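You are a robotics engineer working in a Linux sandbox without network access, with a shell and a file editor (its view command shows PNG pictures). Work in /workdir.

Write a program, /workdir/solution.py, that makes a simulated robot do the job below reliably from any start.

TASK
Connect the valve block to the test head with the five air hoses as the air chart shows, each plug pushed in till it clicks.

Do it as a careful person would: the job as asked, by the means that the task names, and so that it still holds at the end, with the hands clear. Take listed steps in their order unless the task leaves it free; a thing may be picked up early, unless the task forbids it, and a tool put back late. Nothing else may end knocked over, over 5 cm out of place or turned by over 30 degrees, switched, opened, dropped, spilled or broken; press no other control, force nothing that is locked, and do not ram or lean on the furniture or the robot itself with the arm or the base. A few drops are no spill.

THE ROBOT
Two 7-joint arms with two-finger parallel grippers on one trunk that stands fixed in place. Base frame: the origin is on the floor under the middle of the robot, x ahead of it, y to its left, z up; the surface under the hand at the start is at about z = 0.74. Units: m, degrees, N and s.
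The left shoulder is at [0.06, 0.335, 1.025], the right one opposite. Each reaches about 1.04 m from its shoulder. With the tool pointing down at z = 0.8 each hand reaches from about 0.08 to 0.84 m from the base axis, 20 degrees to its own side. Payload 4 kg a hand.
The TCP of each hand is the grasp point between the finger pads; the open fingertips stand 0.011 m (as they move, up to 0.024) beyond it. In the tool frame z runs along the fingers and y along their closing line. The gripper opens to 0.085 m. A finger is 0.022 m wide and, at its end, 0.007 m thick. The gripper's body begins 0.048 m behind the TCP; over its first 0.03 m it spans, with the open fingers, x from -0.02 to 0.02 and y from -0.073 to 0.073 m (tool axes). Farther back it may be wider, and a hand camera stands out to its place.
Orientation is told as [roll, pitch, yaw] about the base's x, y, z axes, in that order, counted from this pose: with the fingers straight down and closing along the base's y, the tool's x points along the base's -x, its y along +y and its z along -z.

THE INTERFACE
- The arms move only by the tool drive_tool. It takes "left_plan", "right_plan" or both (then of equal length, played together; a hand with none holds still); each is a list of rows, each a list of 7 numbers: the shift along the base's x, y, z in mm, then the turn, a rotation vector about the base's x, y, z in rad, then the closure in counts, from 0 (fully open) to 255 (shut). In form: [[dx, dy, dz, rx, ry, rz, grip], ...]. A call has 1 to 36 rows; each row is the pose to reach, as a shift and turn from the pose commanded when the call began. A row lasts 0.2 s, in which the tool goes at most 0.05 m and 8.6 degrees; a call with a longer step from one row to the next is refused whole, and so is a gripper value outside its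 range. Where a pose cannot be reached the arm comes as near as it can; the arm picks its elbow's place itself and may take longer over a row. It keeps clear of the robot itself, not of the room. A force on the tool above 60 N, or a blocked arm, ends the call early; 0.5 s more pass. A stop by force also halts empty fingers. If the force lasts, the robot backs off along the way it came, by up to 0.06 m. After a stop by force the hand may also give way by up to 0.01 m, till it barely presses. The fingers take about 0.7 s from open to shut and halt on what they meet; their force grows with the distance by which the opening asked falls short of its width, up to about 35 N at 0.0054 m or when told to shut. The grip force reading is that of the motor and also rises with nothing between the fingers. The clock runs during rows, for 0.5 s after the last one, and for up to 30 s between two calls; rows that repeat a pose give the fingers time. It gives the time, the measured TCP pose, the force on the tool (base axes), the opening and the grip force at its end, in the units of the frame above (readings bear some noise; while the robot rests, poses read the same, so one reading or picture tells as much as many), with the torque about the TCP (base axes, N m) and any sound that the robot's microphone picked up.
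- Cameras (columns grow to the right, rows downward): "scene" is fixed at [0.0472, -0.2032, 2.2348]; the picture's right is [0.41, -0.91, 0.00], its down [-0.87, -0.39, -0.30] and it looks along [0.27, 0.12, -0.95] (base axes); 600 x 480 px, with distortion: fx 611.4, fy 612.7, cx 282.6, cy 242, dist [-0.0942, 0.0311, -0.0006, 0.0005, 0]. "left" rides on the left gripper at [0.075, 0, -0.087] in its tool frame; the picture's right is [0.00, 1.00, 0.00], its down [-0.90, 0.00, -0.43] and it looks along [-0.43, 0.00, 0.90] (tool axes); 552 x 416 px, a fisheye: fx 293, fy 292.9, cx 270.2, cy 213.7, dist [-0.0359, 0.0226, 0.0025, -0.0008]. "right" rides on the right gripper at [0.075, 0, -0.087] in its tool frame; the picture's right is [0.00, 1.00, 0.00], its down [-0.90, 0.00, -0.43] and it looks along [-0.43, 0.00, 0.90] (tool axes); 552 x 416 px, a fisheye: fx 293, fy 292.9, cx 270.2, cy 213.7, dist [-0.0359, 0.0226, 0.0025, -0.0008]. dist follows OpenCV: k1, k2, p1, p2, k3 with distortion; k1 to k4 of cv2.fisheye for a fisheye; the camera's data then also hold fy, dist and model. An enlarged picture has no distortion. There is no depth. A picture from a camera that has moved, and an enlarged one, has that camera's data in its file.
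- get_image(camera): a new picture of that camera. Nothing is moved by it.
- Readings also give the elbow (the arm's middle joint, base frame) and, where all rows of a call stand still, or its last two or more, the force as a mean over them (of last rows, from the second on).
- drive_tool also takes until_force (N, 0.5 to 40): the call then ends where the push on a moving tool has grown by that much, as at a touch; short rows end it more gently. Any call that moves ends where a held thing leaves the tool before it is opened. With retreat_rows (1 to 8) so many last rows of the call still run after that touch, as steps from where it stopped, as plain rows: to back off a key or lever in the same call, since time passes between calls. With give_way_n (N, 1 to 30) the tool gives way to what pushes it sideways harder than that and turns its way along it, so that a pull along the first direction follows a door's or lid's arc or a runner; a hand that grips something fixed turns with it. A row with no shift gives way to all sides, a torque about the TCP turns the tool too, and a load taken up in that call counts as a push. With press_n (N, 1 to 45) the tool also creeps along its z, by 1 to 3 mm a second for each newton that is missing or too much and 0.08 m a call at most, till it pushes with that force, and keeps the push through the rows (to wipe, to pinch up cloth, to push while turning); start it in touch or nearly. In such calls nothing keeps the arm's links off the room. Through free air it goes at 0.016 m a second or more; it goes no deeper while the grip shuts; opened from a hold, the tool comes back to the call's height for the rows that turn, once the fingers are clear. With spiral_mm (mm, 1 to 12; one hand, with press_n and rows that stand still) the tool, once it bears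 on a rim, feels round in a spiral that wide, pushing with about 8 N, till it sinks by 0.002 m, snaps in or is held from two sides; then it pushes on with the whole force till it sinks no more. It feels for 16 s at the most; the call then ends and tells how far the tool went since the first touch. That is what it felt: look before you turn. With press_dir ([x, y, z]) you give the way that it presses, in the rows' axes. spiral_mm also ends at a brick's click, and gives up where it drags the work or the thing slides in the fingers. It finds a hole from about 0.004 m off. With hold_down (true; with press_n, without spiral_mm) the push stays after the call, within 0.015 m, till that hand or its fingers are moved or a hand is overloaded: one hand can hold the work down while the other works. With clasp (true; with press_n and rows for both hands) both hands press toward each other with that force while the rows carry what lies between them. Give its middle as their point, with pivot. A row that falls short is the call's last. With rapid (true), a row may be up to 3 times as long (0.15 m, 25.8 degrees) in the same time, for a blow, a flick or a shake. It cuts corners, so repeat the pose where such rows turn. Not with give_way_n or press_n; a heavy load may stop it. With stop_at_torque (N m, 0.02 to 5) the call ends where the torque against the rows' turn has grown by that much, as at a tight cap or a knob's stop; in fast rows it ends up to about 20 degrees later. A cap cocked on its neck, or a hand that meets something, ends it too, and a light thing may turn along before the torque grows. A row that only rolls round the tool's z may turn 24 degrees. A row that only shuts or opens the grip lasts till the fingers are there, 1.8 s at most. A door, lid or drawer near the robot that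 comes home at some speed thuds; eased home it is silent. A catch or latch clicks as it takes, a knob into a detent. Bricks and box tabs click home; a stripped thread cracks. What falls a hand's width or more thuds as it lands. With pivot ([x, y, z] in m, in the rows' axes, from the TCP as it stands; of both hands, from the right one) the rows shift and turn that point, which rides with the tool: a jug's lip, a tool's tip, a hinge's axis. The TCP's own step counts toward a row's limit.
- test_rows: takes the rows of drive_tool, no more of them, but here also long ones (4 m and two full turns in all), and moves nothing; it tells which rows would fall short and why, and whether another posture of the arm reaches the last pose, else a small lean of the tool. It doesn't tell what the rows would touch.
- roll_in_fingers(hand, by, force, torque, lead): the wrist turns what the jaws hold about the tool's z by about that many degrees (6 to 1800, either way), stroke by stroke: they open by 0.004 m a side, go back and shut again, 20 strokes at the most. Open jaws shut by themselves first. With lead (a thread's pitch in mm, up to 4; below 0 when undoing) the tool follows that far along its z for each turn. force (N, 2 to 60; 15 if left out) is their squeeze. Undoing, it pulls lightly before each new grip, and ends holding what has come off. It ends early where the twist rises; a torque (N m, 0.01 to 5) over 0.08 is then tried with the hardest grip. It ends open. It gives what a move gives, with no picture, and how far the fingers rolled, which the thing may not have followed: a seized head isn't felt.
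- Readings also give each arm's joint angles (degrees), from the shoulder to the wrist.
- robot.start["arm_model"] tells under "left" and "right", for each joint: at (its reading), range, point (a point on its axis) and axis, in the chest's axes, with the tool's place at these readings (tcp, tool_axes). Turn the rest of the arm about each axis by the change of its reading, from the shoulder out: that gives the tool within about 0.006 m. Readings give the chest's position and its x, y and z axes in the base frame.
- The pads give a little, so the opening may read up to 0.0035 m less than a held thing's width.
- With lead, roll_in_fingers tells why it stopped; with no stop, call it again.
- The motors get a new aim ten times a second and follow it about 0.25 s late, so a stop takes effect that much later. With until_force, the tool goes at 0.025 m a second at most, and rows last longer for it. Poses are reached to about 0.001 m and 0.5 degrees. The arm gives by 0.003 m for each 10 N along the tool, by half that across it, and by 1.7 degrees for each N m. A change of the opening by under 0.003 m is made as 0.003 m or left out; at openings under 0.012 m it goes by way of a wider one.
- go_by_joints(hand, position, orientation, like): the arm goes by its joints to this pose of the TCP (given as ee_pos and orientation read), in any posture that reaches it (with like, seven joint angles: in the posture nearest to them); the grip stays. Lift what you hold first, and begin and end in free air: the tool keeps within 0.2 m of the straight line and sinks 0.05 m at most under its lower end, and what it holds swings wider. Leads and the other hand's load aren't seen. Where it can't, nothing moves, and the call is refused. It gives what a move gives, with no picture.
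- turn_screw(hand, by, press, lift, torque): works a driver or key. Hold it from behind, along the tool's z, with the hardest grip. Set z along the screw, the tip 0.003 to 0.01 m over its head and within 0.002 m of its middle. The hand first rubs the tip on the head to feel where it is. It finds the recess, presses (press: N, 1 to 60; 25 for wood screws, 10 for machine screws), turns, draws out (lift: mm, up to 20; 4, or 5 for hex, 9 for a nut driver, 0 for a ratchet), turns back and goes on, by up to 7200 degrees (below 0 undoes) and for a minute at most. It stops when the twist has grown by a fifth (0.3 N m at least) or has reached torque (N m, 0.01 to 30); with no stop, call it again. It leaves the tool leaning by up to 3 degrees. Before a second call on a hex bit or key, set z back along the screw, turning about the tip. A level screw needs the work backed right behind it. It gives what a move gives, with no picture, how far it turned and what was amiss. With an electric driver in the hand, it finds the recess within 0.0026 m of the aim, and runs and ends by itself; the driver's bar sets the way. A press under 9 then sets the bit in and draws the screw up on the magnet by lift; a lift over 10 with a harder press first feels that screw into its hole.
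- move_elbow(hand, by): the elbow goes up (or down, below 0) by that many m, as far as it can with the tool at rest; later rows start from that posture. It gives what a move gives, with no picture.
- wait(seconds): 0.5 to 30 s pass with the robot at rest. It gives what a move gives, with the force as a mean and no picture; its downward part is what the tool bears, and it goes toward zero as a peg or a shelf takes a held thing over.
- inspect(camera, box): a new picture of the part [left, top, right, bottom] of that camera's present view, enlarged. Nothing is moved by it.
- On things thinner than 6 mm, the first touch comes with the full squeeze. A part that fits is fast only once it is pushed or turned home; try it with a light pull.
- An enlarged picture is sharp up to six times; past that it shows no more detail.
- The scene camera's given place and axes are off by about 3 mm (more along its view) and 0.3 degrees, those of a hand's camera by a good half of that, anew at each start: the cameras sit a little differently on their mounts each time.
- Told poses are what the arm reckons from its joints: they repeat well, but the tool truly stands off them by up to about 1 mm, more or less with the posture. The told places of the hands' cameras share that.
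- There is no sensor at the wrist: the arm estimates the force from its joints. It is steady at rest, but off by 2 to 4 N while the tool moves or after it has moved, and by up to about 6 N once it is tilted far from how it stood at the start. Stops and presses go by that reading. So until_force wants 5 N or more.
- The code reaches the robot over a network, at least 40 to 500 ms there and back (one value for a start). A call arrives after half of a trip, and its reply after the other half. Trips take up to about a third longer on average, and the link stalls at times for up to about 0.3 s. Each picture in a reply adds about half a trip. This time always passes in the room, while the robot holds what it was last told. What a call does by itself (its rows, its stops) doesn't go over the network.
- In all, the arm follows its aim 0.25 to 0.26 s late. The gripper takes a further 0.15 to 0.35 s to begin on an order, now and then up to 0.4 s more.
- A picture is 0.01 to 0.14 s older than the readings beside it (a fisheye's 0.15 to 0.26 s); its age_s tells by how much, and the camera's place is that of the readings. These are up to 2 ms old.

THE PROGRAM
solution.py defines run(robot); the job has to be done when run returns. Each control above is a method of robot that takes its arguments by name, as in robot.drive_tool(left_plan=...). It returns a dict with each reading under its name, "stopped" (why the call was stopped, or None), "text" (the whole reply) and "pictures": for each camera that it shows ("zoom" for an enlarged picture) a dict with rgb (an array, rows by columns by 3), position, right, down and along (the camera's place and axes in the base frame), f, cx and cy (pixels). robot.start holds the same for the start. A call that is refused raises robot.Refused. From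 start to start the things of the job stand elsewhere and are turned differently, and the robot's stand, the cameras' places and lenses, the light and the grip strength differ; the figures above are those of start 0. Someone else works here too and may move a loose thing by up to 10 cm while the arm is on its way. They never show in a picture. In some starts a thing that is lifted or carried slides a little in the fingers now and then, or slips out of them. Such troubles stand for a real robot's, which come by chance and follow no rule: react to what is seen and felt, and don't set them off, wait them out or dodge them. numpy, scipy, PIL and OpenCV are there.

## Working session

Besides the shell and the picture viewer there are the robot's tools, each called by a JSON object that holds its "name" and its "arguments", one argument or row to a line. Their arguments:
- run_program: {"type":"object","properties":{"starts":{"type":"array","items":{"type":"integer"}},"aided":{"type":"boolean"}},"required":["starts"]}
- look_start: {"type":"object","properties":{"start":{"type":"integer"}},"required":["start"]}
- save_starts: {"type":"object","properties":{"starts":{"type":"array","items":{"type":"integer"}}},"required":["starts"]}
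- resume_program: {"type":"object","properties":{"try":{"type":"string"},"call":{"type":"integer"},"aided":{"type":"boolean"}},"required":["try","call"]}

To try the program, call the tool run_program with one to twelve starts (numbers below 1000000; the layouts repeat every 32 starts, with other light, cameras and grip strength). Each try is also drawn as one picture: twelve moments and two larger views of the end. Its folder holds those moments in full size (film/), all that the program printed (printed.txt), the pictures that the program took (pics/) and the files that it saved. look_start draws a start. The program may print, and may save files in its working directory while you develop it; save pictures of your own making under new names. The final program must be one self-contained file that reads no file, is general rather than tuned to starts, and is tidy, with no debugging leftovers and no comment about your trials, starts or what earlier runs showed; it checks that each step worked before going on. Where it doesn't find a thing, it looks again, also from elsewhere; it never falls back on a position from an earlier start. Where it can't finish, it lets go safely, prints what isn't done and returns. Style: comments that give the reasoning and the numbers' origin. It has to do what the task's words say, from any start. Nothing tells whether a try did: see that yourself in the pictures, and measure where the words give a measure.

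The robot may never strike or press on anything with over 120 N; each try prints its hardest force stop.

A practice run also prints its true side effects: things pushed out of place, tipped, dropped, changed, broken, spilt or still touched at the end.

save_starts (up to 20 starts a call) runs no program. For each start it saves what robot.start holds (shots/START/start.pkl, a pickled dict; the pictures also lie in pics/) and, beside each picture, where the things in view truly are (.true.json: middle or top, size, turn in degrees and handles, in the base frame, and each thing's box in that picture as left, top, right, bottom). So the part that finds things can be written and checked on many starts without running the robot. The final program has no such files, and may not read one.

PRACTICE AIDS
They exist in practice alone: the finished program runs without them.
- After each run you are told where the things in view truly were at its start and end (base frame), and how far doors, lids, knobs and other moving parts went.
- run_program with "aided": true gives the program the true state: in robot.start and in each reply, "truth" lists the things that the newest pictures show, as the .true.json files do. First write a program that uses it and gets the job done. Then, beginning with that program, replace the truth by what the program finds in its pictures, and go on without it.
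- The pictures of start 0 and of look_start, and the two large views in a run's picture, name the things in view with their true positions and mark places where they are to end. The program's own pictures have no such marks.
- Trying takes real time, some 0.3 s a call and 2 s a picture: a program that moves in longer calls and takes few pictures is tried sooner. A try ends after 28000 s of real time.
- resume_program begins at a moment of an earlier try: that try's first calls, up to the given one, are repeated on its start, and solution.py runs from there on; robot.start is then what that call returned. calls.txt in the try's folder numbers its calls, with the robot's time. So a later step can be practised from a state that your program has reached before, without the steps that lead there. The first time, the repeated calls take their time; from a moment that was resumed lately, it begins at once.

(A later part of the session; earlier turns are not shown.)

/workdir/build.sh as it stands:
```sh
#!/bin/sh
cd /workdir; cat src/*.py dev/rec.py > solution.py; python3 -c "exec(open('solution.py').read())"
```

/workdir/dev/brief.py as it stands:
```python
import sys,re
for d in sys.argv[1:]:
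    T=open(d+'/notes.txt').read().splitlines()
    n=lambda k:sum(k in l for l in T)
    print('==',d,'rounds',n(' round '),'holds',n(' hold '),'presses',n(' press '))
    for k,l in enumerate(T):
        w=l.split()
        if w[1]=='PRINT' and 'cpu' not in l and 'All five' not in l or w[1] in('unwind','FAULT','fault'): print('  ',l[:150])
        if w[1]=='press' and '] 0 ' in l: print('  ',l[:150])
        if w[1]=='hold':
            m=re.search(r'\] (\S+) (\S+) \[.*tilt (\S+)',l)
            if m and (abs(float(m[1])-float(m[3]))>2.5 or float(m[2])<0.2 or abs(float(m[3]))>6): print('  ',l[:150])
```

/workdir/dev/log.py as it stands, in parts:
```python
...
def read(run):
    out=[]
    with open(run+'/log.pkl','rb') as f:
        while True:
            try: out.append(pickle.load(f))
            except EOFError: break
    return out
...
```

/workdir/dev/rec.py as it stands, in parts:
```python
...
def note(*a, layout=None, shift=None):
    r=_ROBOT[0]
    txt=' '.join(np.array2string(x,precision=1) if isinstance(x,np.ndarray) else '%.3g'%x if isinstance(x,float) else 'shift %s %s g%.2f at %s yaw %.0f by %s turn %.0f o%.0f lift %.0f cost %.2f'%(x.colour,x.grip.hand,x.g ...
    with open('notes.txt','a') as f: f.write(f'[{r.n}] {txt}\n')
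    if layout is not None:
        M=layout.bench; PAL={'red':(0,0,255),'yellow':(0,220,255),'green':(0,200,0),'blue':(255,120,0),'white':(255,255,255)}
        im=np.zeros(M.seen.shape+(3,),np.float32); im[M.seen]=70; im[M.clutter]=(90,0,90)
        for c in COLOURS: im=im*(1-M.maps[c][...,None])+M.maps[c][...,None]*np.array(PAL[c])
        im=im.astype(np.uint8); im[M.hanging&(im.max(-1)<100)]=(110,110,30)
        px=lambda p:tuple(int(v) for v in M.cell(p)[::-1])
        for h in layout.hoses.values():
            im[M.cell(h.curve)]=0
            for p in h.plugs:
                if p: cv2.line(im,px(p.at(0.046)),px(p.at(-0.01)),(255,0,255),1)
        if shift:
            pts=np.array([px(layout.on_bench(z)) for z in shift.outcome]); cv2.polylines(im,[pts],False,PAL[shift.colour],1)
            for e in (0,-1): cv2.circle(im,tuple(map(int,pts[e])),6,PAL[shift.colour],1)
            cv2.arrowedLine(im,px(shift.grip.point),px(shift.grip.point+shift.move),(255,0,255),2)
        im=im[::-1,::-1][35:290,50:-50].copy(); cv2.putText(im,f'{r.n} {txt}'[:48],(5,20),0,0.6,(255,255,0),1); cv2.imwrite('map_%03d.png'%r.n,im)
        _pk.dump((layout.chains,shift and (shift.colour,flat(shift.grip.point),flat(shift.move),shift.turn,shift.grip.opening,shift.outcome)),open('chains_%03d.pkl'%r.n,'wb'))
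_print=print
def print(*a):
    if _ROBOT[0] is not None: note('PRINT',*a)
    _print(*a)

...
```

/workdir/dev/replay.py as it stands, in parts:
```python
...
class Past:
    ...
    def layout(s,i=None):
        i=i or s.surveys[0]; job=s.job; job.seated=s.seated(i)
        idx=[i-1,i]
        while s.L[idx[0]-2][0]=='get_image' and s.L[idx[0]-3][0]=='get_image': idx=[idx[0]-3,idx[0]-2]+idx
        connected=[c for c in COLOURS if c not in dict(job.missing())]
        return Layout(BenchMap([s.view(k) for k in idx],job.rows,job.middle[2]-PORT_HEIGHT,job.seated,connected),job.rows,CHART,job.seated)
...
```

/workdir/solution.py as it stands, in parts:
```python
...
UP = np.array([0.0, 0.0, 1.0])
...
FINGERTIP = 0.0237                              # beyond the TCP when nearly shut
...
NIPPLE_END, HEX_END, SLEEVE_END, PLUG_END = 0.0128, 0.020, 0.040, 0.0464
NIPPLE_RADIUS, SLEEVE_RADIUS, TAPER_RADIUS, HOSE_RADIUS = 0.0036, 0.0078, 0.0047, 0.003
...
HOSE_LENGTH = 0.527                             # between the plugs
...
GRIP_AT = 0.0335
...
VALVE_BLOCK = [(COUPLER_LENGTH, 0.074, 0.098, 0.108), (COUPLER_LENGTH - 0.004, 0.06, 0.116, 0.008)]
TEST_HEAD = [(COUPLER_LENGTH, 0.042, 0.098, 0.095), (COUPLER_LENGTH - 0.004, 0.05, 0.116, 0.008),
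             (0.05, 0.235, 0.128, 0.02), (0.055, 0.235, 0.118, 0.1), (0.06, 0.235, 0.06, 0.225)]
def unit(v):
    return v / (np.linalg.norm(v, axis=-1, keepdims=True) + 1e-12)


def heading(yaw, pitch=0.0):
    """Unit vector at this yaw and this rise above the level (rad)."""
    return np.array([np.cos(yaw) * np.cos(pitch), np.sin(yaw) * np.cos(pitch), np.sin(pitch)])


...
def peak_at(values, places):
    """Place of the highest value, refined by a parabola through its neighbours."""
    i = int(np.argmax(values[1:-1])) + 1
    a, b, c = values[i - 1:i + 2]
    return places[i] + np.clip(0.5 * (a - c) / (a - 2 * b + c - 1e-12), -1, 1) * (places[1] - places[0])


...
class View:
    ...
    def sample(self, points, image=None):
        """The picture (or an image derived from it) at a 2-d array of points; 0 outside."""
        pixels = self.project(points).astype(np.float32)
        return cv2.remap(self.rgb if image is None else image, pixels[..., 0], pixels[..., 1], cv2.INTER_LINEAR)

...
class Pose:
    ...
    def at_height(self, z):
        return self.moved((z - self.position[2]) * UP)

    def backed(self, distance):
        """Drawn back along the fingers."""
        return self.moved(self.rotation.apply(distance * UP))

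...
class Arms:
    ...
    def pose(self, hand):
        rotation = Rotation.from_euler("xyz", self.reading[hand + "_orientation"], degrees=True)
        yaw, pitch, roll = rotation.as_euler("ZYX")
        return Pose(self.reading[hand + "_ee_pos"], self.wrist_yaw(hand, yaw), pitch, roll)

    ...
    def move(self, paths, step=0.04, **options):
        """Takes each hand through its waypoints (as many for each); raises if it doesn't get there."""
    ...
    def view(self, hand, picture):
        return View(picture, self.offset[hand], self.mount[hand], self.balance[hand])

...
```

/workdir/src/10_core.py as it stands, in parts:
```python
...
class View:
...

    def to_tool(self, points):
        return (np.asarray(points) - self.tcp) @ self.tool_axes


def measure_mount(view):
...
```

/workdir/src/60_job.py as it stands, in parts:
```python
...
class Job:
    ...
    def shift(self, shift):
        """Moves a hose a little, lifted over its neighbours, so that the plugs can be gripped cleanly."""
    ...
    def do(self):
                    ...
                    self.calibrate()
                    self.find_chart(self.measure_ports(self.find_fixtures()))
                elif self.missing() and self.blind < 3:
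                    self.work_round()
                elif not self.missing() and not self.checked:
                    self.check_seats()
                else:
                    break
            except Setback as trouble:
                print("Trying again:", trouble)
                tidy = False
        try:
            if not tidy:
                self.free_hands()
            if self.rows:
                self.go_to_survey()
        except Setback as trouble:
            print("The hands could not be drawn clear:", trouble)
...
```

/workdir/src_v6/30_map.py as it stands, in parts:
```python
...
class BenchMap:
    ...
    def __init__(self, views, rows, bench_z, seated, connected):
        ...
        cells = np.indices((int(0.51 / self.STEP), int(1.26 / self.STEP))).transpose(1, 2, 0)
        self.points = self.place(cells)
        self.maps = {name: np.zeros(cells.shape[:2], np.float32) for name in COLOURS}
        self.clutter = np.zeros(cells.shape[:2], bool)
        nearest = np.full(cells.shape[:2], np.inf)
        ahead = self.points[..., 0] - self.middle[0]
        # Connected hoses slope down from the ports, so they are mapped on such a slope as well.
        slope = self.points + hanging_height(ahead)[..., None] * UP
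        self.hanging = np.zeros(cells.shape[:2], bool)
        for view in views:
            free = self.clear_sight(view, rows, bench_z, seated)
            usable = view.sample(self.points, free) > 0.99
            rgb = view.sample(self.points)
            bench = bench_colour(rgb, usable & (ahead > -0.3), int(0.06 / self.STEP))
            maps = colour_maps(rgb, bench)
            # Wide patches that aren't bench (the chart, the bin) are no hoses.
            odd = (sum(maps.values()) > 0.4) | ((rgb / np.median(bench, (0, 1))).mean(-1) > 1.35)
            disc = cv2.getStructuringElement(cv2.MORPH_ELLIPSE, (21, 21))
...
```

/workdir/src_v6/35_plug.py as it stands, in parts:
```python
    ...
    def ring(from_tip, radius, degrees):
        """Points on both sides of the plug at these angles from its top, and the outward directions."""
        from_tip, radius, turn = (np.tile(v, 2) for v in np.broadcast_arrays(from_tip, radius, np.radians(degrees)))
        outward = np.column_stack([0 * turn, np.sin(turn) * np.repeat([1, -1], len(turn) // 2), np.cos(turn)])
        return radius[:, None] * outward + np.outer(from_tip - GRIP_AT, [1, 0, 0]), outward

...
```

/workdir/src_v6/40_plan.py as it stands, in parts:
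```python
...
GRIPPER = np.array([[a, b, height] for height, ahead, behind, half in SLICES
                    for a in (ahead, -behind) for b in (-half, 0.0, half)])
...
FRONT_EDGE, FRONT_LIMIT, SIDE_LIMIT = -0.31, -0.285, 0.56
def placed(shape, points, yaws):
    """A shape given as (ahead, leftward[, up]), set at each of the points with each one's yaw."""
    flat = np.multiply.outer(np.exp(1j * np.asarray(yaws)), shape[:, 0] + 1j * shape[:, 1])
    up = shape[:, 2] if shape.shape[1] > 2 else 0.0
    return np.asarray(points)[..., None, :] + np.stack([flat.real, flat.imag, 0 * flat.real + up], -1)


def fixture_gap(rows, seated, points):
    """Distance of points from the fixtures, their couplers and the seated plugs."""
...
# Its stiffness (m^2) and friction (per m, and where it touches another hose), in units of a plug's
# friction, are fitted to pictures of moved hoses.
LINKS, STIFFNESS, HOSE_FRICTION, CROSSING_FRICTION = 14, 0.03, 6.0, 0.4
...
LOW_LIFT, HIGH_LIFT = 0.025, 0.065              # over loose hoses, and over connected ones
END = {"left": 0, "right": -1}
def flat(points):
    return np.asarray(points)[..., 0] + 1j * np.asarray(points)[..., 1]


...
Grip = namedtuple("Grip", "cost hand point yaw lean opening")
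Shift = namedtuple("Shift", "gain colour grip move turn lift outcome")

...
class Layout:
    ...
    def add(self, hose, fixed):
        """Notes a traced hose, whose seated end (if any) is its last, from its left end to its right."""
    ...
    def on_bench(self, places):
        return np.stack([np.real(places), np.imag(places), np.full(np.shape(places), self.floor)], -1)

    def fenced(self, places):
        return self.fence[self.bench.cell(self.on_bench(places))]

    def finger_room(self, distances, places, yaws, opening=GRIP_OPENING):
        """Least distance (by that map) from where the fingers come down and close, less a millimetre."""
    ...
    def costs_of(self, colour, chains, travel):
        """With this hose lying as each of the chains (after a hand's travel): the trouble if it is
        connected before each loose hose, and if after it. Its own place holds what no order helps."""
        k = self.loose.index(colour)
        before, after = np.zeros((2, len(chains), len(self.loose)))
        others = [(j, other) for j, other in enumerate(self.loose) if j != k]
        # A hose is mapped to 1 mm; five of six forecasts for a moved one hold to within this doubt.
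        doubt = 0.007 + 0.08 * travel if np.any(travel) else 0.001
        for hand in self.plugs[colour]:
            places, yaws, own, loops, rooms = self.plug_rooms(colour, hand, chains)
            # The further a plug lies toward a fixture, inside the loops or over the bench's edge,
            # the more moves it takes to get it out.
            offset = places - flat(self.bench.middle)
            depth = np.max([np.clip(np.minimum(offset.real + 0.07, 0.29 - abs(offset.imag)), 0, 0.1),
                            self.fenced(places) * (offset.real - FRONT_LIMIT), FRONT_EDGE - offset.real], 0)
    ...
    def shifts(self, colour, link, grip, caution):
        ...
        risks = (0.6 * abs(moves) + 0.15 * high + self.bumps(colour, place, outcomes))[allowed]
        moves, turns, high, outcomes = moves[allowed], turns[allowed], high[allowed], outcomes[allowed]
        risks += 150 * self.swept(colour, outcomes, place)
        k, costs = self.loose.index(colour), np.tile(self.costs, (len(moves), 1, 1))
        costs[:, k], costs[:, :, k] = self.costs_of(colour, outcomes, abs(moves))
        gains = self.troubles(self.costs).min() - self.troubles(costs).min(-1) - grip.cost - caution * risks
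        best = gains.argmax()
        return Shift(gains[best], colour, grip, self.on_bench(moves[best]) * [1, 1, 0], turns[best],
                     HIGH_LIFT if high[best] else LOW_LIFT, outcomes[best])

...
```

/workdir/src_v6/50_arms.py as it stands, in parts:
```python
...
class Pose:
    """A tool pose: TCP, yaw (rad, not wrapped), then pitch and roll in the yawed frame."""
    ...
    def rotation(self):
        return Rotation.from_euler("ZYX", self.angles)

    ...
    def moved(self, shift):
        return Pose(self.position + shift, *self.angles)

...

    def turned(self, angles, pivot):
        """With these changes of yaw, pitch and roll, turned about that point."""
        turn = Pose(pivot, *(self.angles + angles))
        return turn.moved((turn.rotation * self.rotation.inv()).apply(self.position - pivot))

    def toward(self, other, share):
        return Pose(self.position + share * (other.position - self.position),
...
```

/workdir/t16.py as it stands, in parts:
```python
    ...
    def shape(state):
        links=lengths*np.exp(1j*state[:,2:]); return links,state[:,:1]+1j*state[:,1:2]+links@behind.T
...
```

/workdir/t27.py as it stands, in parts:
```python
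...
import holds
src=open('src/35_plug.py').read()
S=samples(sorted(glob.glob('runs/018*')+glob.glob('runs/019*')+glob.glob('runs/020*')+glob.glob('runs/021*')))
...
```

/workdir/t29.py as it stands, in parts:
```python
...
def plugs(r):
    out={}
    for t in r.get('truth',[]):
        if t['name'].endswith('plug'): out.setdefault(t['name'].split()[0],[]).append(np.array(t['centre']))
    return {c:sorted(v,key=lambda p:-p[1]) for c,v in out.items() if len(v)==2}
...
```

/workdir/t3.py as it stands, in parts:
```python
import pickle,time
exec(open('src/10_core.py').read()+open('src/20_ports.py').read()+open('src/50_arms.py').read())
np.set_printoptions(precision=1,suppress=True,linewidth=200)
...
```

```bash
cd /workdir && cat > src/00_doc.py <<'EOF'
"""Connects the valve block to the test head with five air hoses, as the air chart shows.

The hand cameras measure the two rows of ports and read the chart. Then, round by round, the bench
is surveyed and one hose is picked up by its two plugs, one in each hand, and each plug is pushed
in until it clicks. A plug that can't be gripped where it lies is first moved aside. Last, all ten
plugs are looked at to see that they are still home. Lengths are in m and in the base frame.
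"""
EOF
python - <<'EOF'
def sub(p,a,b):
    s=open(p).read(); assert s.count(a)==1,(p,a,s.count(a)); open(p,'w').write(s.replace(a,b))
sub('src/50_arms.py','''    def turned(self, angles, pivot):
        """With these changes of yaw, pitch and roll, turned about that point."""
        turn = Pose(pivot, *(self.angles + angles))
        return turn.moved((turn.rotation * self.rotation.inv()).apply(self.position - pivot))

''','')
sub('src/40_plan.py','"gain colour grip move turn lift outcome"','"gain colour grip move turn lift"')
sub('src/40_plan.py','HIGH_LIFT if high[best] else LOW_LIFT, outcomes[best])','HIGH_LIFT if high[best] else LOW_LIFT)')
sub('src/40_plan.py','# A hose is mapped to 1 mm; five of six forecasts for a moved one hold to within this doubt.','# A hose is mapped to 1 mm; the forecast for a moved one is rougher, the further it goes.')
sub('src/40_plan.py','# friction, are fitted to pictures of moved hoses.','# friction, match the shapes that such a hose takes when it is dragged.')
sub('src/60_job.py','''            except Setback as trouble:
                print("Trying again:", trouble)''','''            except (Setback, ValueError, cv2.error) as trouble:     # the last two: a picture that no fit can use
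                print("Trying again:", trouble)''')
s=open('dev/rec.py').read()
s=s.replace("""            pts=np.array([px(layout.on_bench(z)) for z in shift.outcome]); cv2.polylines(im,[pts],False,PAL[shift.colour],1)
            for e in (0,-1): cv2.circle(im,tuple(map(int,pts[e])),6,PAL[shift.colour],1)
""","").replace(",shift.grip.opening,shift.outcome))",",shift.grip.opening,None))")
open('dev/rec.py','w').write(s)
EOF
cat > final.sh <<'EOF'
#!/bin/sh
cat src/*.py | grep -v '^\s*note(' > solution.py
EOF
chmod +x final.sh; ./final.sh; python -c "import ast,sys; ast.parse(open('solution.py').read())"; awk 'length>120 {print FILENAME": "FNR": "length}' solution.py | wc -l; awk 'length>120 {print FNR": "$0}' solution.py; grep -n "def source" -A6 dev/log.py
```

```text
18
425:             self.hanging[better] = (hanging & (abs(slope[..., 1] - self.middle[1]) < 0.28) & (abs(ahead + 0.15) < 0.13))[better]
642:             offsets = np.array([peak_at(line, steps) for line in (fall * (steps > last - 0.00025))[found]]).reshape(-1, 1)
643:             edges.append((outline[0][found], outline[1][found], pixels[found] + scales[k] * offsets * outline[1][found]))
692:     edges = [(sleeve, *ring(PLUG_END - taper * (PLUG_END - SLEEVE_END), TAPER_RADIUS + taper * (SLEEVE_RADIUS - TAPER_RADIUS),
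698:     steps[:3, :3] = 0.0005 * heading(guess.yaw), 0.0005 * heading(guess.yaw + np.pi / 2), 0.002 * unit(guess.point - view.position)
706:         axes = np.transpose([-heading(yaw, pitch), heading(yaw + np.pi / 2, 0 * yaw), heading(yaw, pitch + np.pi / 2)], (2, 0, 1))
707:         sides = [[view.sample(places + (points + side * outward) @ axes, image.astype(np.float32)) for side in (-reach, reach)]
740:           (0.099, -0.055, 0.098, 0.023), (0.112, 0.038, 0.038, 0.04), (0.16, 0.047, 0.1, 0.05), (0.22, 0.05, 0.05, 0.05)]
937:             ends[hand] = flat(plug.point if plug else curve[0] + (hidden + PLUG_END - GRIP_AT) * unit(curve[0] - curve[10]))
993:         others = {other: self.finger_room(distances, places, yaws) for other, distances in self.rooms.items() if other != colour}
1072:                     if all(abs(curve[i] - seat) > 0.14 for seat in seats) and curve[i].real > self.bench.middle[0] + FRONT_EDGE]
1141:         caught = [side for side in self.plugs[colour] if self.fenced(now[END[side]]) and abs(now[END[side]] - place) > 0.01]
1165:                 allowed &= abs(place + moves - now[end]) < max(abs(links) * HOSE_LENGTH / LINKS - 0.04, abs(place - now[end]))
1445:             row.boxes = TEST_HEAD if np.median(face[..., 2] / face[..., 0]) > 1.35 else VALVE_BLOCK    # the head is blue
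1531:             while fixture_gap(self.rows, self.seated, placed(GRIPPER, pose.position - FINGERTIP * UP, plug.yaw)).min() < 0.012:
1561:                 arms.move({hand: [pose.moved(ways[hand]).backed(0.017), pose.backed(0.017)]}, step=0.005, until_force=10)
1677:             tip = Pose(port - 0.015 * row.inward + above * UP, row.yaw, min(hold.pitch - np.radians(0.7), self.MOST_PITCH))
1685:                 arms.move({hand: [pose.at_height(max(arms.pose(hand).position[2], pose.position[2])), pose]}, step=0.025)
14:def source():
15-    return ''.join(open(f).read() for f in sorted(glob.glob('/workdir/src/*.py')))
```

```bash
cd /workdir && python - <<'EOF'
def sub(p,a,b):
    s=open(p).read(); assert s.count(a)==1,(p,a,s.count(a)); open(p,'w').write(s.replace(a,b))
sub('src/30_map.py','''            self.hanging[better] = (hanging & (abs(slope[..., 1] - self.middle[1]) < 0.28) & (abs(ahead + 0.15) < 0.13))[better]
''','''            self.hanging[better] = (hanging & loops_reach)[better]
''')
sub('src/30_map.py','''        self.hanging = np.zeros(cells.shape[:2], bool)
''','''        loops_reach = (abs(slope[..., 1] - self.middle[1]) < 0.28) & (abs(ahead + 0.15) < 0.13)
        self.hanging = np.zeros(cells.shape[:2], bool)
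''')
sub('src/35_plug.py','''            offsets = np.array([peak_at(line, steps) for line in (fall * (steps > last - 0.00025))[found]]).reshape(-1, 1)
            edges.append((outline[0][found], outline[1][found], pixels[found] + scales[k] * offsets * outline[1][found]))
''','''            offsets = np.array([peak_at(line, steps) for line in (fall * (steps > last - 0.00025))[found]])
            points, normals = (part[found] for part in outline)
            edges.append((points, normals, pixels[found] + scales[k] * offsets[:, None] * normals))
''')
sub('src/35_plug.py','''    edges = [(sleeve, *ring(PLUG_END - taper * (PLUG_END - SLEEVE_END), TAPER_RADIUS + taper * (SLEEVE_RADIUS - TAPER_RADIUS),
                            [135, 127, 120, 110, 110, 110, 110])),
''','''    edges = [(sleeve, *ring(PLUG_END - taper * (PLUG_END - SLEEVE_END),
                            TAPER_RADIUS + taper * (SLEEVE_RADIUS - TAPER_RADIUS), [135, 127, 120] + [110] * 4)),
''')
sub('src/35_plug.py','''    steps[:3, :3] = 0.0005 * heading(guess.yaw), 0.0005 * heading(guess.yaw + np.pi / 2), 0.002 * unit(guess.point - view.position)
''','''    steps[:2, :3] = 0.0005 * heading(guess.yaw), 0.0005 * heading(guess.yaw + np.pi / 2)
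    steps[2, :3] = 0.002 * unit(guess.point - view.position)
''')
sub('src/35_plug.py','''        axes = np.transpose([-heading(yaw, pitch), heading(yaw + np.pi / 2, 0 * yaw), heading(yaw, pitch + np.pi / 2)], (2, 0, 1))
        sides = [[view.sample(places + (points + side * outward) @ axes, image.astype(np.float32)) for side in (-reach, reach)]
                 for image, points, outward in edges]
''','''        axes = np.array([-heading(yaw, pitch), heading(yaw + np.pi / 2, 0 * yaw),
                         heading(yaw, pitch + np.pi / 2)]).transpose(2, 0, 1)
        sides = [[view.sample(places + (points + side * outward) @ axes, image.astype(np.float32))
                  for side in (-reach, reach)] for image, points, outward in edges]
''')
sub('src/40_plan.py','''          (0.099, -0.055, 0.098, 0.023), (0.112, 0.038, 0.038, 0.04), (0.16, 0.047, 0.1, 0.05), (0.22, 0.05, 0.05, 0.05)]
''','''          (0.099, -0.055, 0.098, 0.023), (0.112, 0.038, 0.038, 0.04), (0.16, 0.047, 0.1, 0.05),
          (0.22, 0.05, 0.05, 0.05)]
''')
sub('src/40_plan.py','''            ends[hand] = flat(plug.point if plug else curve[0] + (hidden + PLUG_END - GRIP_AT) * unit(curve[0] - curve[10]))
''','''            beyond = curve[0] + (hidden + PLUG_END - GRIP_AT) * unit(curve[0] - curve[10])
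            ends[hand] = flat(plug.point if plug else beyond)
''')
sub('src/40_plan.py','''        others = {other: self.finger_room(distances, places, yaws) for other, distances in self.rooms.items() if other != colour}
''','''        others = {other: self.finger_room(self.rooms[other], places, yaws) for other in self.loose if other != colour}
''')
sub('src/40_plan.py','''                    if all(abs(curve[i] - seat) > 0.14 for seat in seats) and curve[i].real > self.bench.middle[0] + FRONT_EDGE]
''','''                    if all(abs(curve[i] - seat) > 0.14 for seat in seats)
                    and curve[i].real > self.bench.middle[0] + FRONT_EDGE]
''')
sub('src/40_plan.py','''        caught = [side for side in self.plugs[colour] if self.fenced(now[END[side]]) and abs(now[END[side]] - place) > 0.01]
''','''        caught = [side for side in self.plugs[colour]
                  if self.fenced(now[END[side]]) and abs(now[END[side]] - place) > 0.01]
''')
sub('src/40_plan.py','''                allowed &= abs(place + moves - now[end]) < max(abs(links) * HOSE_LENGTH / LINKS - 0.04, abs(place - now[end]))
''','''                tether = max(abs(links) * HOSE_LENGTH / LINKS - 0.04, abs(place - now[end]))    # to a seated plug
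                allowed &= abs(place + moves - now[end]) < tether
''')
sub('src/60_job.py','''            row.boxes = TEST_HEAD if np.median(face[..., 2] / face[..., 0]) > 1.35 else VALVE_BLOCK    # the head is blue
''','''            is_blue = np.median(face[..., 2] / face[..., 0]) > 1.35
            row.boxes = TEST_HEAD if is_blue else VALVE_BLOCK
''')
sub('src/60_job.py','''            while fixture_gap(self.rows, self.seated, placed(GRIPPER, pose.position - FINGERTIP * UP, plug.yaw)).min() < 0.012:
''','''            while fixture_gap(self.rows, self.seated, placed(GRIPPER - FINGERTIP * UP, pose.position, plug.yaw)).min() < 0.012:
''')
sub('src/60_job.py','''            while fixture_gap(self.rows, self.seated, placed(GRIPPER - FINGERTIP * UP, pose.position, plug.yaw)).min() < 0.012:
''','''            bulk = placed(GRIPPER, -FINGERTIP * UP, plug.yaw)
            while fixture_gap(self.rows, self.seated, pose.position + bulk).min() < 0.012:
''')
sub('src/60_job.py','''                arms.move({hand: [pose.moved(ways[hand]).backed(0.017), pose.backed(0.017)]}, step=0.005, until_force=10)
''','''                below = pose.backed(0.017)
                arms.move({hand: [below.moved(ways[hand]), below]}, step=0.005, until_force=10)
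''')
sub('src/60_job.py','''            tip = Pose(port - 0.015 * row.inward + above * UP, row.yaw, min(hold.pitch - np.radians(0.7), self.MOST_PITCH))
''','''            pitch = min(hold.pitch - np.radians(0.7), self.MOST_PITCH)
            tip = Pose(port - 0.015 * row.inward + above * UP, row.yaw, pitch)
''')
sub('src/60_job.py','''                arms.move({hand: [pose.at_height(max(arms.pose(hand).position[2], pose.position[2])), pose]}, step=0.025)
''','''                above = pose.at_height(max(arms.pose(hand).position[2], pose.position[2]))
                arms.move({hand: [above, pose]}, step=0.025)
''')
EOF
./final.sh; awk 'length>120 {print FNR": "$0}' solution.py; cat > t35.py <<'EOF'
import ast,collections
src=open('solution.py').read(); t=ast.parse(src)
defs=set(); uses=collections.Counter()
for n in ast.walk(t):
    if isinstance(n,(ast.FunctionDef,ast.ClassDef)): defs.add(n.name)
    if isinstance(n,ast.Name): 
        if isinstance(n.ctx,ast.Load): uses[n.id]+=1
        else: defs.add(n.id)
    if isinstance(n,ast.Attribute):
        if isinstance(n.ctx,ast.Load): uses[n.attr]+=1
        else: defs.add(n.attr)
    if isinstance(n,(ast.Import,ast.ImportFrom)):
        for a in n.names: defs.add(a.asname or a.name)
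    if isinstance(n,ast.arg): defs.add(n.arg)
print([d for d in defs if not uses[d]])
import builtins
print([n.id for n in ast.walk(t) if isinstance(n,ast.Name) and n.id not in defs and not hasattr(builtins,n.id)])
EOF
python t35.py; ./build.sh
```

```text
['to_tool', '__init__', '_']
['refusal', 'trouble', 'trouble', 'refusal']
```

```bash
cd /workdir && python - <<'EOF'
def sub(p,a,b):
    s=open(p).read(); assert s.count(a)==1,(p,a,s.count(a)); open(p,'w').write(s.replace(a,b))
sub('src/10_core.py','''
    def to_tool(self, points):
        return (np.asarray(points) - self.tcp) @ self.tool_axes
''','')
EOF
./build.sh; ls runs | sed 's/.*start//' | sort -n | uniq | tr '\n' ' '; df -h /workdir | tail -1; du -sh runs
```

```text
0 1 2 3 4 5 6 7 8 9 10 11 12 13 14 15 16 17 18 19 32 33 34 35 36 37 38 39 40 41 42 43 44 45 46 47 48 49 50 51 64 67 75 77 79 80 83 /dev/vda        252G  5.5G   76G   7% /
4.0G	runs
```

{"name": "run_program", "arguments": {
  "starts": [96,97,98,100,101,102,103,104],
  "aided": true
}}

```text
start 96: the program ran to its end; ended at 378 s after 179 calls; force stops 0; side effects: none; picture: runs/036_start96/film.png
truly, at the start (base frame, m): blue air hose middle [0.312, -0.117, 0.744]; blue hose plug middle [0.282, 0.167, 0.748], turned -174.0 degrees; blue hose plug middle [0.343, -0.4, 0.748], turned 6.0 degrees; red air hose middle [0.388, 0.078, 0.744]; red hose plug middle [0.441, 0.358, 0.748], turned 169.0 degrees; red hose plug middle [0.334, -0.202, 0.749], turned -11.0 degrees; green air hose middle [0.332, -0.01, 0.744]; green hose plug middle [0.313, 0.274, 0.748], turned -176.0 degrees; green hose plug middle [0.351, -0.294, 0.748], turned 4.0 degrees; yellow air hose middle [0.487, 0.019, 0.744]; yellow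 hose plug middle [0.484, 0.303, 0.748], turned -173.0 degrees; yellow hose plug middle [0.483, -0.265, 0.748], turned 1.0 degrees; white air hose middle [0.479, -0.084, 0.746]; white hose plug middle [0.431, 0.197, 0.749], turned 15.0 degrees; white hose plug middle [0.503, -0.367, 0.749], turned 178.0 degrees
truly, at the end (base frame, m): blue air hose middle [0.38, -0.038, 0.771]; blue hose plug middle [0.52, 0.08, 0.792], turned 90.0 degrees; blue hose plug middle [0.52, -0.108, 0.792], turned 90.0 degrees; red air hose middle [0.398, -0.02, 0.767]; red hose plug middle [0.52, 0.152, 0.792], turned 91.0 degrees; red hose plug middle [0.52, -0.144, 0.792], turned 90.0 degrees; green air hose middle [0.381, -0.064, 0.767]; green hose plug middle [0.52, 0.008, 0.792], turned 90.0 degrees; green hose plug middle [0.52, -0.18, 0.792], turned 90.0 degrees; yellow air hose middle [0.397, -0.045, 0.766]; yellow hose plug middle [0.52, 0.116, 0.792], turned 90.0 degrees; yellow hose plug middle [0.52, -0.216, 0.792], turned 90.0 degrees; white air hose middle [0.396, -0.093, 0.767]; white hose plug middle [0.52, 0.044, 0.792], turned 89.0 degrees; white hose plug middle [0.52, -0.252, 0.792], turned 91.0 degrees
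All five hoses are connected as the chart shows.
cpu 44.6

start 97: the program ran to its end; ended at 434 s after 202 calls; force stops 0; side effects: none; picture: runs/036_start97/film.png
truly, at the start (base frame, m): blue air hose middle [0.311, 0.066, 0.744]; blue hose plug middle [0.297, 0.351, 0.748], turned -177.0 degrees; blue hose plug middle [0.326, -0.219, 0.748], turned 3.0 degrees; red air hose middle [0.36, -0.03, 0.744]; red hose plug middle [0.348, 0.254, 0.748], turned -178.0 degrees; red hose plug middle [0.372, -0.315, 0.748], turned 2.0 degrees; green air hose middle [0.448, 0.084, 0.744]; green hose plug middle [0.485, 0.366, 0.748], turned 173.0 degrees; green hose plug middle [0.411, -0.199, 0.748], turned -7.0 degrees; yellow air hose middle [0.531, 0.07, 0.746]; yellow hose plug middle [0.53, 0.352, 0.748], turned 168.0 degrees; yellow hose plug middle [0.563, -0.212, 0.748], turned 3.0 degrees; white air hose middle [0.525, 0.078, 0.744]; white hose plug middle [0.598, 0.352, 0.748], turned 170.0 degrees; white hose plug middle [0.486, -0.2, 0.748], turned 6.0 degrees; air chart middle [0.778, 0.34, 0.873], turned -81.0 degrees
truly, at the end (base frame, m): blue air hose middle [0.428, 0.035, 0.768]; blue hose plug middle [0.57, 0.13, 0.792], turned 90.0 degrees; blue hose plug middle [0.57, -0.058, 0.792], turned 90.0 degrees; red air hose middle [0.44, 0.052, 0.767]; red hose plug middle [0.57, 0.202, 0.792], turned 90.0 degrees; red hose plug middle [0.57, -0.094, 0.792], turned 90.0 degrees; green air hose middle [0.428, -0.032, 0.769]; green hose plug middle [0.57, 0.058, 0.792], turned 90.0 degrees; green hose plug middle [0.57, -0.13, 0.792], turned 90.0 degrees; yellow air hose middle [0.447, 0.0, 0.765]; yellow hose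 plug middle [0.57, 0.166, 0.792], turned 90.0 degrees; yellow hose plug middle [0.57, -0.166, 0.792], turned 90.0 degrees; white air hose middle [0.44, -0.054, 0.765]; white hose plug middle [0.57, 0.094, 0.792], turned 90.0 degrees; white hose plug middle [0.57, -0.202, 0.792], turned 90.0 degrees; air chart middle [0.778, 0.34, 0.873], turned -81.0 degrees
Trying again: stopped in row 8 (right hand): the held thing left the tool; the commanded pose is now the measured one
All five hoses are connected as the chart shows.
cpu 31.3

start 98: the program ran to its end; ended at 344 s after 171 calls; force stops 0; side effects: none; picture: runs/036_start98/film.png
truly, at the start (base frame, m): blue air hose middle [0.365, -0.106, 0.744]; blue hose plug middle [0.365, 0.179, 0.748], turned 180.0 degrees; blue hose plug middle [0.364, -0.391, 0.748], turned 0.0 degrees; red air hose middle [0.515, -0.025, 0.744]; red hose plug middle [0.516, 0.26, 0.748], turned -177.0 degrees; red hose plug middle [0.516, -0.31, 0.748], turned 0.0 degrees; green air hose middle [0.455, -0.172, 0.744]; green hose plug middle [0.458, 0.113, 0.748], turned 179.0 degrees; green hose plug middle [0.453, -0.457, 0.748], turned -1.0 degrees; yellow air hose middle [0.55, -0.104, 0.745]; yellow hose plug middle [0.484, 0.172, 0.748], turned -158.0 degrees; yellow hose plug middle [0.596, -0.385, 0.748], turned 9.0 degrees; white air hose middle [0.606, -0.171, 0.744]; white hose plug middle [0.576, 0.112, 0.748], turned -174.0 degrees; white hose plug middle [0.636, -0.455, 0.748], turned 6.0 degrees
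truly, at the end (base frame, m): blue air hose middle [0.478, -0.064, 0.768]; blue hose plug middle [0.62, 0.03, 0.792], turned 90.0 degrees; blue hose plug middle [0.62, -0.158, 0.792], turned 90.0 degrees; red air hose middle [0.492, -0.061, 0.766]; red hose plug middle [0.62, 0.102, 0.792], turned 90.0 degrees; red hose plug middle [0.62, -0.194, 0.792], turned 90.0 degrees; green air hose middle [0.484, -0.105, 0.768]; green hose plug middle [0.62, -0.042, 0.792], turned 90.0 degrees; green hose plug middle [0.62, -0.23, 0.792], turned 90.0 degrees; yellow air hose middle [0.497, -0.1, 0.765]; yellow hose plug middle [0.62, 0.066, 0.792], turned 90.0 degrees; yellow hose plug middle [0.62, -0.266, 0.792], turned 90.0 degrees; white air hose middle [0.49, -0.149, 0.766]; white hose plug middle [0.62, -0.006, 0.792], turned 90.0 degrees; white hose plug middle [0.62, -0.302, 0.792], turned 90.0 degrees; air chart middle [0.844, 0.229, 0.873], turned -85.0 degrees
All five hoses are connected as the chart shows.
cpu 27.6

start 100: the program ran to its end; ended at 500 s after 226 calls; force stops 0; side effects: none; picture: runs/036_start100/film.png
truly, at the start (base frame, m): blue air hose middle [0.372, 0.007, 0.744]; blue hose plug middle [0.375, 0.291, 0.748], turned -179.0 degrees; blue hose plug middle [0.329, -0.272, 0.748], turned -20.0 degrees; red air hose middle [0.396, -0.111, 0.744]; red hose plug middle [0.403, 0.174, 0.748], turned 178.0 degrees; red hose plug middle [0.388, -0.396, 0.748], turned -2.0 degrees; green air hose middle [0.559, -0.012, 0.744]; green hose plug middle [0.546, 0.272, 0.748], turned -177.0 degrees; green hose plug middle [0.572, -0.297, 0.748], turned 3.0 degrees; yellow air hose middle [0.621, -0.151, 0.744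]; yellow hose plug middle [0.608, 0.134, 0.748], turned -177.0 degrees; yellow hose plug middle [0.634, -0.435, 0.748], turned 3.0 degrees; white air hose middle [0.455, 0.019, 0.744]; white hose plug middle [0.473, 0.304, 0.748], turned 176.0 degrees; white hose plug middle [0.437, -0.265, 0.748], turned -4.0 degrees; air chart middle [0.823, 0.208, 0.873], turned -72.0 degrees
truly, at the end (base frame, m): blue air hose middle [0.479, -0.063, 0.767]; blue hose plug middle [0.62, 0.03, 0.792], turned 90.0 degrees; blue hose plug middle [0.62, -0.158, 0.792], turned 90.0 degrees; red air hose middle [0.489, -0.045, 0.773]; red hose plug middle [0.62, 0.102, 0.792], turned 90.0 degrees; red hose plug middle [0.62, -0.194, 0.792], turned 90.0 degrees; green air hose middle [0.479, -0.136, 0.764]; green hose plug middle [0.62, -0.042, 0.792], turned 90.0 degrees; green hose plug middle [0.62, -0.23, 0.792], turned 90.0 degrees; yellow air hose middle [0.497, -0.1, 0.764]; yellow hose plug middle [0.62, 0.066, 0.792], turned 90.0 degrees; yellow hose plug middle [0.62, -0.266, 0.792], turned 90.0 degrees; white air hose middle [0.489, -0.153, 0.77]; white hose plug middle [0.62, -0.006, 0.792], turned 90.0 degrees; white hose plug middle [0.62, -0.302, 0.792], turned 90.0 degrees; air chart middle [0.823, 0.208, 0.873], turned -72.0 degrees
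Trying again: the right fingers shut on 18.5 mm
Trying again: stopped in row 4 (right hand): the force on the tool changed by as much as was asked; the commanded pose now lies on the row's line, as far along as the tool got
Trying again: stopped in row 3 (right hand): the held thing left the tool; the commanded pose is now the measured one
Trying again: stopped in row 4 (right hand): the force on the tool changed by as much as was asked; the commanded pose now lies on the row's line, as far along as the tool got
Trying again: stopped in row 4 (right hand): the force on the tool changed by as much as was asked; the commanded pose now lies on the row's line, as far along as the tool got
All five hoses are connected as the chart shows.
cpu 31.5

start 101: the program ran to its end; ended at 379 s after 170 calls; force stops 0; side effects: none; picture: runs/036_start101/film.png
truly, at the start (base frame, m): blue air hose middle [0.275, 0.024, 0.744]; blue hose plug middle [0.298, 0.308, 0.748], turned 175.0 degrees; blue hose plug middle [0.251, -0.26, 0.748], turned -5.0 degrees; red air hose middle [0.345, -0.128, 0.744]; red hose plug middle [0.3, 0.154, 0.748], turned -171.0 degrees; red hose plug middle [0.39, -0.409, 0.748], turned 9.0 degrees; green air hose middle [0.429, 0.02, 0.745]; green hose plug middle [0.378, 0.3, 0.748], turned -171.0 degrees; green hose plug middle [0.474, -0.261, 0.748], turned 5.0 degrees; yellow air hose middle [0.445, 0.006, 0.746]; yellow hose plug middle [0.475, 0.288, 0.748], turned 180.0 degrees; yellow hose plug middle [0.387, -0.273, 0.748], turned -13.0 degrees; white air hose middle [0.435, -0.103, 0.745]; white hose plug middle [0.386, 0.17, 0.749], turned -154.0 degrees; white hose plug middle [0.426, -0.385, 0.748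], turned 1.0 degrees; air chart middle [0.698, 0.331, 0.873], turned -76.0 degrees
truly, at the end (base frame, m): blue air hose middle [0.378, -0.015, 0.767]; blue hose plug middle [0.52, 0.08, 0.792], turned 90.0 degrees; blue hose plug middle [0.52, -0.108, 0.792], turned 90.0 degrees; red air hose middle [0.388, 0.005, 0.773]; red hose plug middle [0.52, 0.152, 0.792], turned 90.0 degrees; red hose plug middle [0.52, -0.144, 0.792], turned 90.0 degrees; green air hose middle [0.383, -0.07, 0.765]; green hose plug middle [0.52, 0.009, 0.792], turned 89.0 degrees; green hose plug middle [0.52, -0.18, 0.792], turned 90.0 degrees; yellow air hose middle [0.396, -0.049, 0.769]; yellow hose plug middle [0.52, 0.116, 0.792], turned 90.0 degrees; yellow hose plug middle [0.52, -0.216, 0.792], turned 90.0 degrees; white air hose middle [0.391, -0.105, 0.766]; white hose plug middle [0.52, 0.044, 0.792], turned 90.0 degrees; white hose plug middle [0.52, -0.252, 0.792], turned 90.0 degrees; air chart middle [0.698, 0.331, 0.873], turned -76.0 degrees
All five hoses are connected as the chart shows.
cpu 36.2

start 102: the program ran to its end; ended at 398 s after 183 calls; force stops 0; side effects: none; picture: runs/036_start102/film.png
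truly, at the start (base frame, m): blue air hose middle [0.343, 0.045, 0.744]; blue hose plug middle [0.375, 0.328, 0.748], turned 173.0 degrees; blue hose plug middle [0.31, -0.238, 0.748], turned -6.0 degrees; red air hose middle [0.494, -0.134, 0.748]; red hose plug middle [0.555, 0.144, 0.748], turned 170.0 degrees; red hose plug middle [0.416, -0.408, 0.748], turned -17.0 degrees; green air hose middle [0.467, -0.17, 0.745]; green hose plug middle [0.416, 0.105, 0.748], turned 176.0 degrees; green hose plug middle [0.557, -0.438, 0.748], turned 15.0 degrees; yellow air hose middle [0.497, 0.039, 0.744]; yellow hose plug middle [0.452, 0.321, 0.748], turned -170.0 degrees; yellow hose plug middle [0.544, -0.242, 0.748], turned 7.0 degrees; white air hose middle [0.489, -0.074, 0.745]; white hose plug middle [0.483, 0.21, 0.748], turned 175.0 degrees; white hose plug middle [0.488, -0.358, 0.748], turned -6.0 degrees
truly, at the end (base frame, m): blue air hose middle [0.428, -0.012, 0.769]; blue hose plug middle [0.57, 0.08, 0.792], turned 90.0 degrees; blue hose plug middle [0.57, -0.108, 0.792], turned 90.0 degrees; red air hose middle [0.441, 0.0, 0.765]; red hose plug middle [0.57, 0.152, 0.792], turned 90.0 degrees; red hose plug middle [0.57, -0.144, 0.792], turned 90.0 degrees; green air hose middle [0.429, -0.087, 0.768]; green hose plug middle [0.57, 0.008, 0.792], turned 90.0 degrees; green hose plug middle [0.57, -0.18, 0.792], turned 90.0 degrees; yellow air hose middle [0.445, -0.051, 0.769]; yellow hose plug middle [0.57, 0.116, 0.792], turned 90.0 degrees; yellow hose plug middle [0.57, -0.216, 0.792], turned 90.0 degrees; white air hose middle [0.441, -0.103, 0.766]; white hose plug middle [0.57, 0.044, 0.792], turned 90.0 degrees; white hose plug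 middle [0.57, -0.252, 0.792], turned 90.0 degrees; air chart middle [0.827, 0.226, 0.873], turned -93.0 degrees
All five hoses are connected as the chart shows.
cpu 46.7

start 103: the program ran to its end; ended at 448 s after 190 calls; force stops 0; side effects: none; picture: runs/036_start103/film.png
truly, at the start (base frame, m): blue air hose middle [0.366, 0.025, 0.744]; blue hose plug middle [0.361, 0.31, 0.748], turned -179.0 degrees; blue hose plug middle [0.371, -0.26, 0.748], turned 1.0 degrees; red air hose middle [0.413, 0.044, 0.744]; red hose plug middle [0.405, 0.329, 0.748], turned -178.0 degrees; red hose plug middle [0.421, -0.241, 0.748], turned 2.0 degrees; green air hose middle [0.577, 0.126, 0.744]; green hose plug middle [0.551, 0.41, 0.748], turned -175.0 degrees; green hose plug middle [0.601, -0.158, 0.748], turned 5.0 degrees; yellow air hose middle [0.538, -0.07, 0.745]; yellow hose plug middle [0.613, 0.205, 0.748], turned 162.0 degrees; yellow hose plug middle [0.484, -0.349, 0.748], turned -5.0 degrees; white air hose middle [0.507, 0.066, 0.745]; white hose plug middle [0.476, 0.347, 0.748], turned -177.0 degrees; white hose plug middle [0.6, -0.198, 0.748], turned 32.0 degrees; air chart middle [0.832, 0.234, 0.873], turned -88.0 degrees
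truly, at the end (base frame, m): blue air hose middle [0.478, 0.04, 0.77]; blue hose plug middle [0.62, 0.13, 0.792], turned 90.0 degrees; blue hose plug middle [0.62, -0.058, 0.792], turned 90.0 degrees; red air hose middle [0.489, 0.055, 0.769]; red hose plug middle [0.62, 0.202, 0.792], turned 90.0 degrees; red hose plug middle [0.62, -0.094, 0.792], turned 90.0 degrees; green air hose middle [0.479, -0.033, 0.767]; green hose plug middle [0.62, 0.058, 0.792], turned 90.0 degrees; green hose plug middle [0.62, -0.13, 0.792], turned 90.0 degrees; yellow air hose middle [0.496, -0.001, 0.768]; yellow hose plug middle [0.62, 0.166, 0.792], turned 90.0 degrees; yellow hose plug middle [0.62, -0.166, 0.792], turned 90.0 degrees; white air hose middle [0.49, -0.054, 0.767]; white hose plug middle [0.62, 0.094, 0.792], turned -88.0 degrees; white hose plug middle [0.62, -0.202, 0.792], turned -90.0 degrees; air chart middle [0.832, 0.234, 0.873], turned -88.0 degrees
All five hoses are connected as the chart shows.
cpu 32.9

start 104: the program ran to its end; ended at 438 s after 198 calls; force stops 0; side effects: none; picture: runs/036_start104/film.png
truly, at the start (base frame, m): blue air hose middle [0.348, -0.012, 0.745]; blue hose plug middle [0.372, 0.272, 0.748], turned 175.0 degrees; blue hose plug middle [0.315, -0.295, 0.748], turned -7.0 degrees; red air hose middle [0.335, -0.088, 0.744]; red hose plug middle [0.317, 0.196, 0.748], turned -178.0 degrees; red hose plug middle [0.351, -0.372, 0.748], turned -2.0 degrees; green air hose middle [0.48, -0.032, 0.744]; green hose plug middle [0.535, 0.248, 0.748], turned 169.0 degrees; green hose plug middle [0.425, -0.312, 0.748], turned -11.0 degrees; yellow air hose middle [0.559, -0.03, 0.744];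 yellow hose plug middle [0.59, 0.253, 0.748], turned 174.0 degrees; yellow hose plug middle [0.527, -0.314, 0.748], turned -6.0 degrees; white air hose middle [0.485, -0.15, 0.744]; white hose plug middle [0.548, 0.128, 0.748], turned 167.0 degrees; white hose plug middle [0.421, -0.427, 0.748], turned -13.0 degrees
truly, at the end (base frame, m): blue air hose middle [0.429, -0.062, 0.767]; blue hose plug middle [0.57, 0.03, 0.792], turned 90.0 degrees; blue hose plug middle [0.57, -0.158, 0.792], turned 90.0 degrees; red air hose middle [0.438, -0.045, 0.772]; red hose plug middle [0.57, 0.102, 0.792], turned 90.0 degrees; red hose plug middle [0.57, -0.193, 0.792], turned 89.0 degrees; green air hose middle [0.429, -0.136, 0.766]; green hose plug middle [0.57, -0.042, 0.792], turned 90.0 degrees; green hose plug middle [0.57, -0.23, 0.792], turned 90.0 degrees; yellow air hose middle [0.447, -0.1, 0.765]; yellow hose plug middle [0.57, 0.066, 0.792], turned 90.0 degrees; yellow hose plug middle [0.57, -0.266, 0.792], turned 90.0 degrees; white air hose middle [0.44, -0.152, 0.765]; white hose plug middle [0.57, -0.006, 0.792], turned 90.0 degrees; white hose plug middle [0.57, -0.302, 0.792], turned 90.0 degrees
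Trying again: stopped in row 3 (right hand): the held thing left the tool; the commanded pose is now the measured one
All five hoses are connected as the chart shows.
cpu 34.2
```

```bash
cd /workdir; python dev/brief.py runs/036_*; cut -c1-170 runs/036_start100/notes.txt | grep -v " seat \| press "
```

```text
== runs/036_start100 rounds 11 holds 10 presses 10
   [21] PRINT Trying again: the right fingers shut on 18.5 mm
   [143] PRINT Trying again: stopped in row 4 (right hand): the force on the tool changed by as much as was asked; the commanded pose now lies on the row
   [157] PRINT Trying again: stopped in row 3 (right hand): the held thing left the tool; the commanded pose is now the measured one
   [173] PRINT Trying again: stopped in row 4 (right hand): the force on the tool changed by as much as was asked; the commanded pose now lies on the row
   [187] PRINT Trying again: stopped in row 4 (right hand): the force on the tool changed by as much as was asked; the commanded pose now lies on the row
== runs/036_start101 rounds 7 holds 10 presses 10
== runs/036_start102 rounds 8 holds 10 presses 10
   [117] hold red right [  9.    0.5 -15.6] -11.1 0.61847067 [  9.4  -0.3 -14. ] tilt -11 yaw 90.0
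== runs/036_start103 rounds 8 holds 10 presses 11
   [62] press white left [8.6 0.1 0.2] [0.1 5.9 0.3] 0  [ 10.7  -0.5 -16.4] tilt 5 yaw -92.0
== runs/036_start104 rounds 9 holds 10 presses 11
   [130] PRINT Trying again: stopped in row 3 (right hand): the held thing left the tool; the commanded pose is now the measured one
   [181] press red right [ 9.9 -0.1  0.7] [0.2 3.4 0.2] 0  [  9.8  -0.5 -18.9] tilt 1 yaw 90.0
== runs/036_start96 rounds 8 holds 10 presses 10
== runs/036_start97 rounds 9 holds 10 presses 10
   [13] unwind left [-144.6, -12.6, -150.4, 94.6, -6.3, 74.2, 175.4]
   [76] PRINT Trying again: stopped in row 8 (right hand): the held thing left the tool; the commanded pose is now the measured one
== runs/036_start98 rounds 7 holds 10 presses 11
   [82] press green right [ 9.7 -0.3  0.6] [0.3 2.3 0.3] 0  [ 10.9  -0.2 -16.5] tilt 1 yaw 90.0
   [131] hold white right [ 12.1   0.2 -15.4] 15 0.35365582 [ 11.5  -0.4 -15.2] tilt 15 yaw 90.0
[17] round green [] 1.22 shift yellow right g0.39 at [ 0.634 -0.43 ] yaw 270 by [-0.03   0.052] turn 0 o24 lift 25 cost 0.00
[21] PRINT Trying again: the right fingers shut on 18.5 mm
[26] round green [] 1.53 shift yellow right g0.34 at [ 0.633 -0.391] yaw 90 by [-0.02   0.035] turn 0 o17 lift 25 cost 0.10
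[39] round green [] 0.364 shift yellow left g-0.11 at [0.606 0.157] yaw 90 by [-0.02  0.  ] turn 4 o24 lift 25 cost 0.20
[41] lying green left [-0.4  1.8 -0.1] 0.957 None
[42] lying green right [ 0.  -3.2 -0.4] 0.913 None
[49] hold green left [ 10.6  -0.2 -16.9] 0.375 0.3932367 [ 10.3   0.  -16.1] tilt 0 yaw 90.0
[56] hold green right [ 11.5   0.1 -18.3] -0.375 0.36941957 [ 10.1  -0.2 -17.2] tilt 0 yaw 90.0
[63] round yellow [] 0.344 shift yellow left g-0.09 at [0.606 0.155] yaw 90 by [-0.02  0.  ] turn 4 o24 lift 25 cost 0.20
[65] lying yellow left [-1.2  4.1 -0.1] 0.957 None
[66] lying yellow right [-0.8  0.3 -0.2] 0.868 None
[73] hold yellow left [ 10.4   0.2 -18.3] 0.375 0.34215122 [  9.6   0.4 -16.9] tilt 0 yaw 90.0
[80] hold yellow right [ 10.4   0.1 -17.3] 3 0.40352377 [  9.6   0.3 -17.1] tilt 2 yaw 90.0
[87] round white [] 0.00754 None
[89] lying white left [ 0.  -1.4  0.2] 1 None
[90] lying white right [ 0.3 -2.9  0.2] 1 None
[97] hold white left [  9.7  -0.  -17.6] 4.69 0.39985415 [  9.3   0.  -16.7] tilt 4 yaw 90.0
[104] hold white right [ 10.4   0.  -17.9] 0.562 0.40475148 [  9.4  -0.  -17.2] tilt 0 yaw 90.0
[111] round blue [] 0.00766 None
[113] lying blue left [ 0.2  1.5 -0.1] 0.957 None
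[114] lying blue right [ 0.1 -1.9  0.1] 0.957 None
[121] hold blue left [ 10.8   0.4 -17.7] 0.188 0.37525818 [  9.9   0.2 -17.1] tilt 0 yaw 90.0
[128] hold blue right [ 11.4  -0.1 -17.9] 0.562 0.36415574 [ 11.    0.4 -17.1] tilt 0 yaw 90.0
[135] round red [] 0 None
[137] lying red left [ 1.3  2.3 -0.1] 0.956 None
[138] lying red right [ 0.6  0.  -0. ] 0.946 None
[143] PRINT Trying again: stopped in row 4 (right hand): the force on the tool changed by as much as was asked; the commanded pose now lies on the row's line, as far alon
[149] round red [] 0 None
[151] lying red left [ 0.9  2.1 -0.1] 0.956 None
[152] lying red right [-0.6  0.1 -0.1] 0.956 None
[157] PRINT Trying again: stopped in row 3 (right hand): the held thing left the tool; the commanded pose is now the measured one
[165] round red [] 0 None
[167] lying red left [ 1.   2.1 -0. ] 0.956 None
[168] lying red right [-0.1 -0.2  0. ] 0.956 None
[173] PRINT Trying again: stopped in row 4 (right hand): the force on the tool changed by as much as was asked; the commanded pose now lies on the row's line, as far alon
[179] round red [] 0 None
[181] lying red left [0.7 1.8 0. ] 0.945 None
[182] lying red right [-0.5 -0.2 -0. ] 0.956 None
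[187] PRINT Trying again: stopped in row 4 (right hand): the force on the tool changed by as much as was asked; the commanded pose now lies on the row's line, as far alon
[193] round red [] 0 None
[195] lying red left [0.6 0.7 0. ] 0.956 None
[196] lying red right [-0.9  0.4 -0. ] 0.956 None
[203] hold red left [ 11.1  -0.2 -17.9] 3.94 0.41808364 [ 10.6  -0.2 -17.3] tilt 3 yaw 90.0
[210] hold red right [ 10.6   0.1 -17.5] 0.375 0.36916068 [  9.9  -0.4 -16.5] tilt 0 yaw 90.0
[226] PRINT All five hoses are connected as the chart shows.
[226] PRINT cpu 31.5
```

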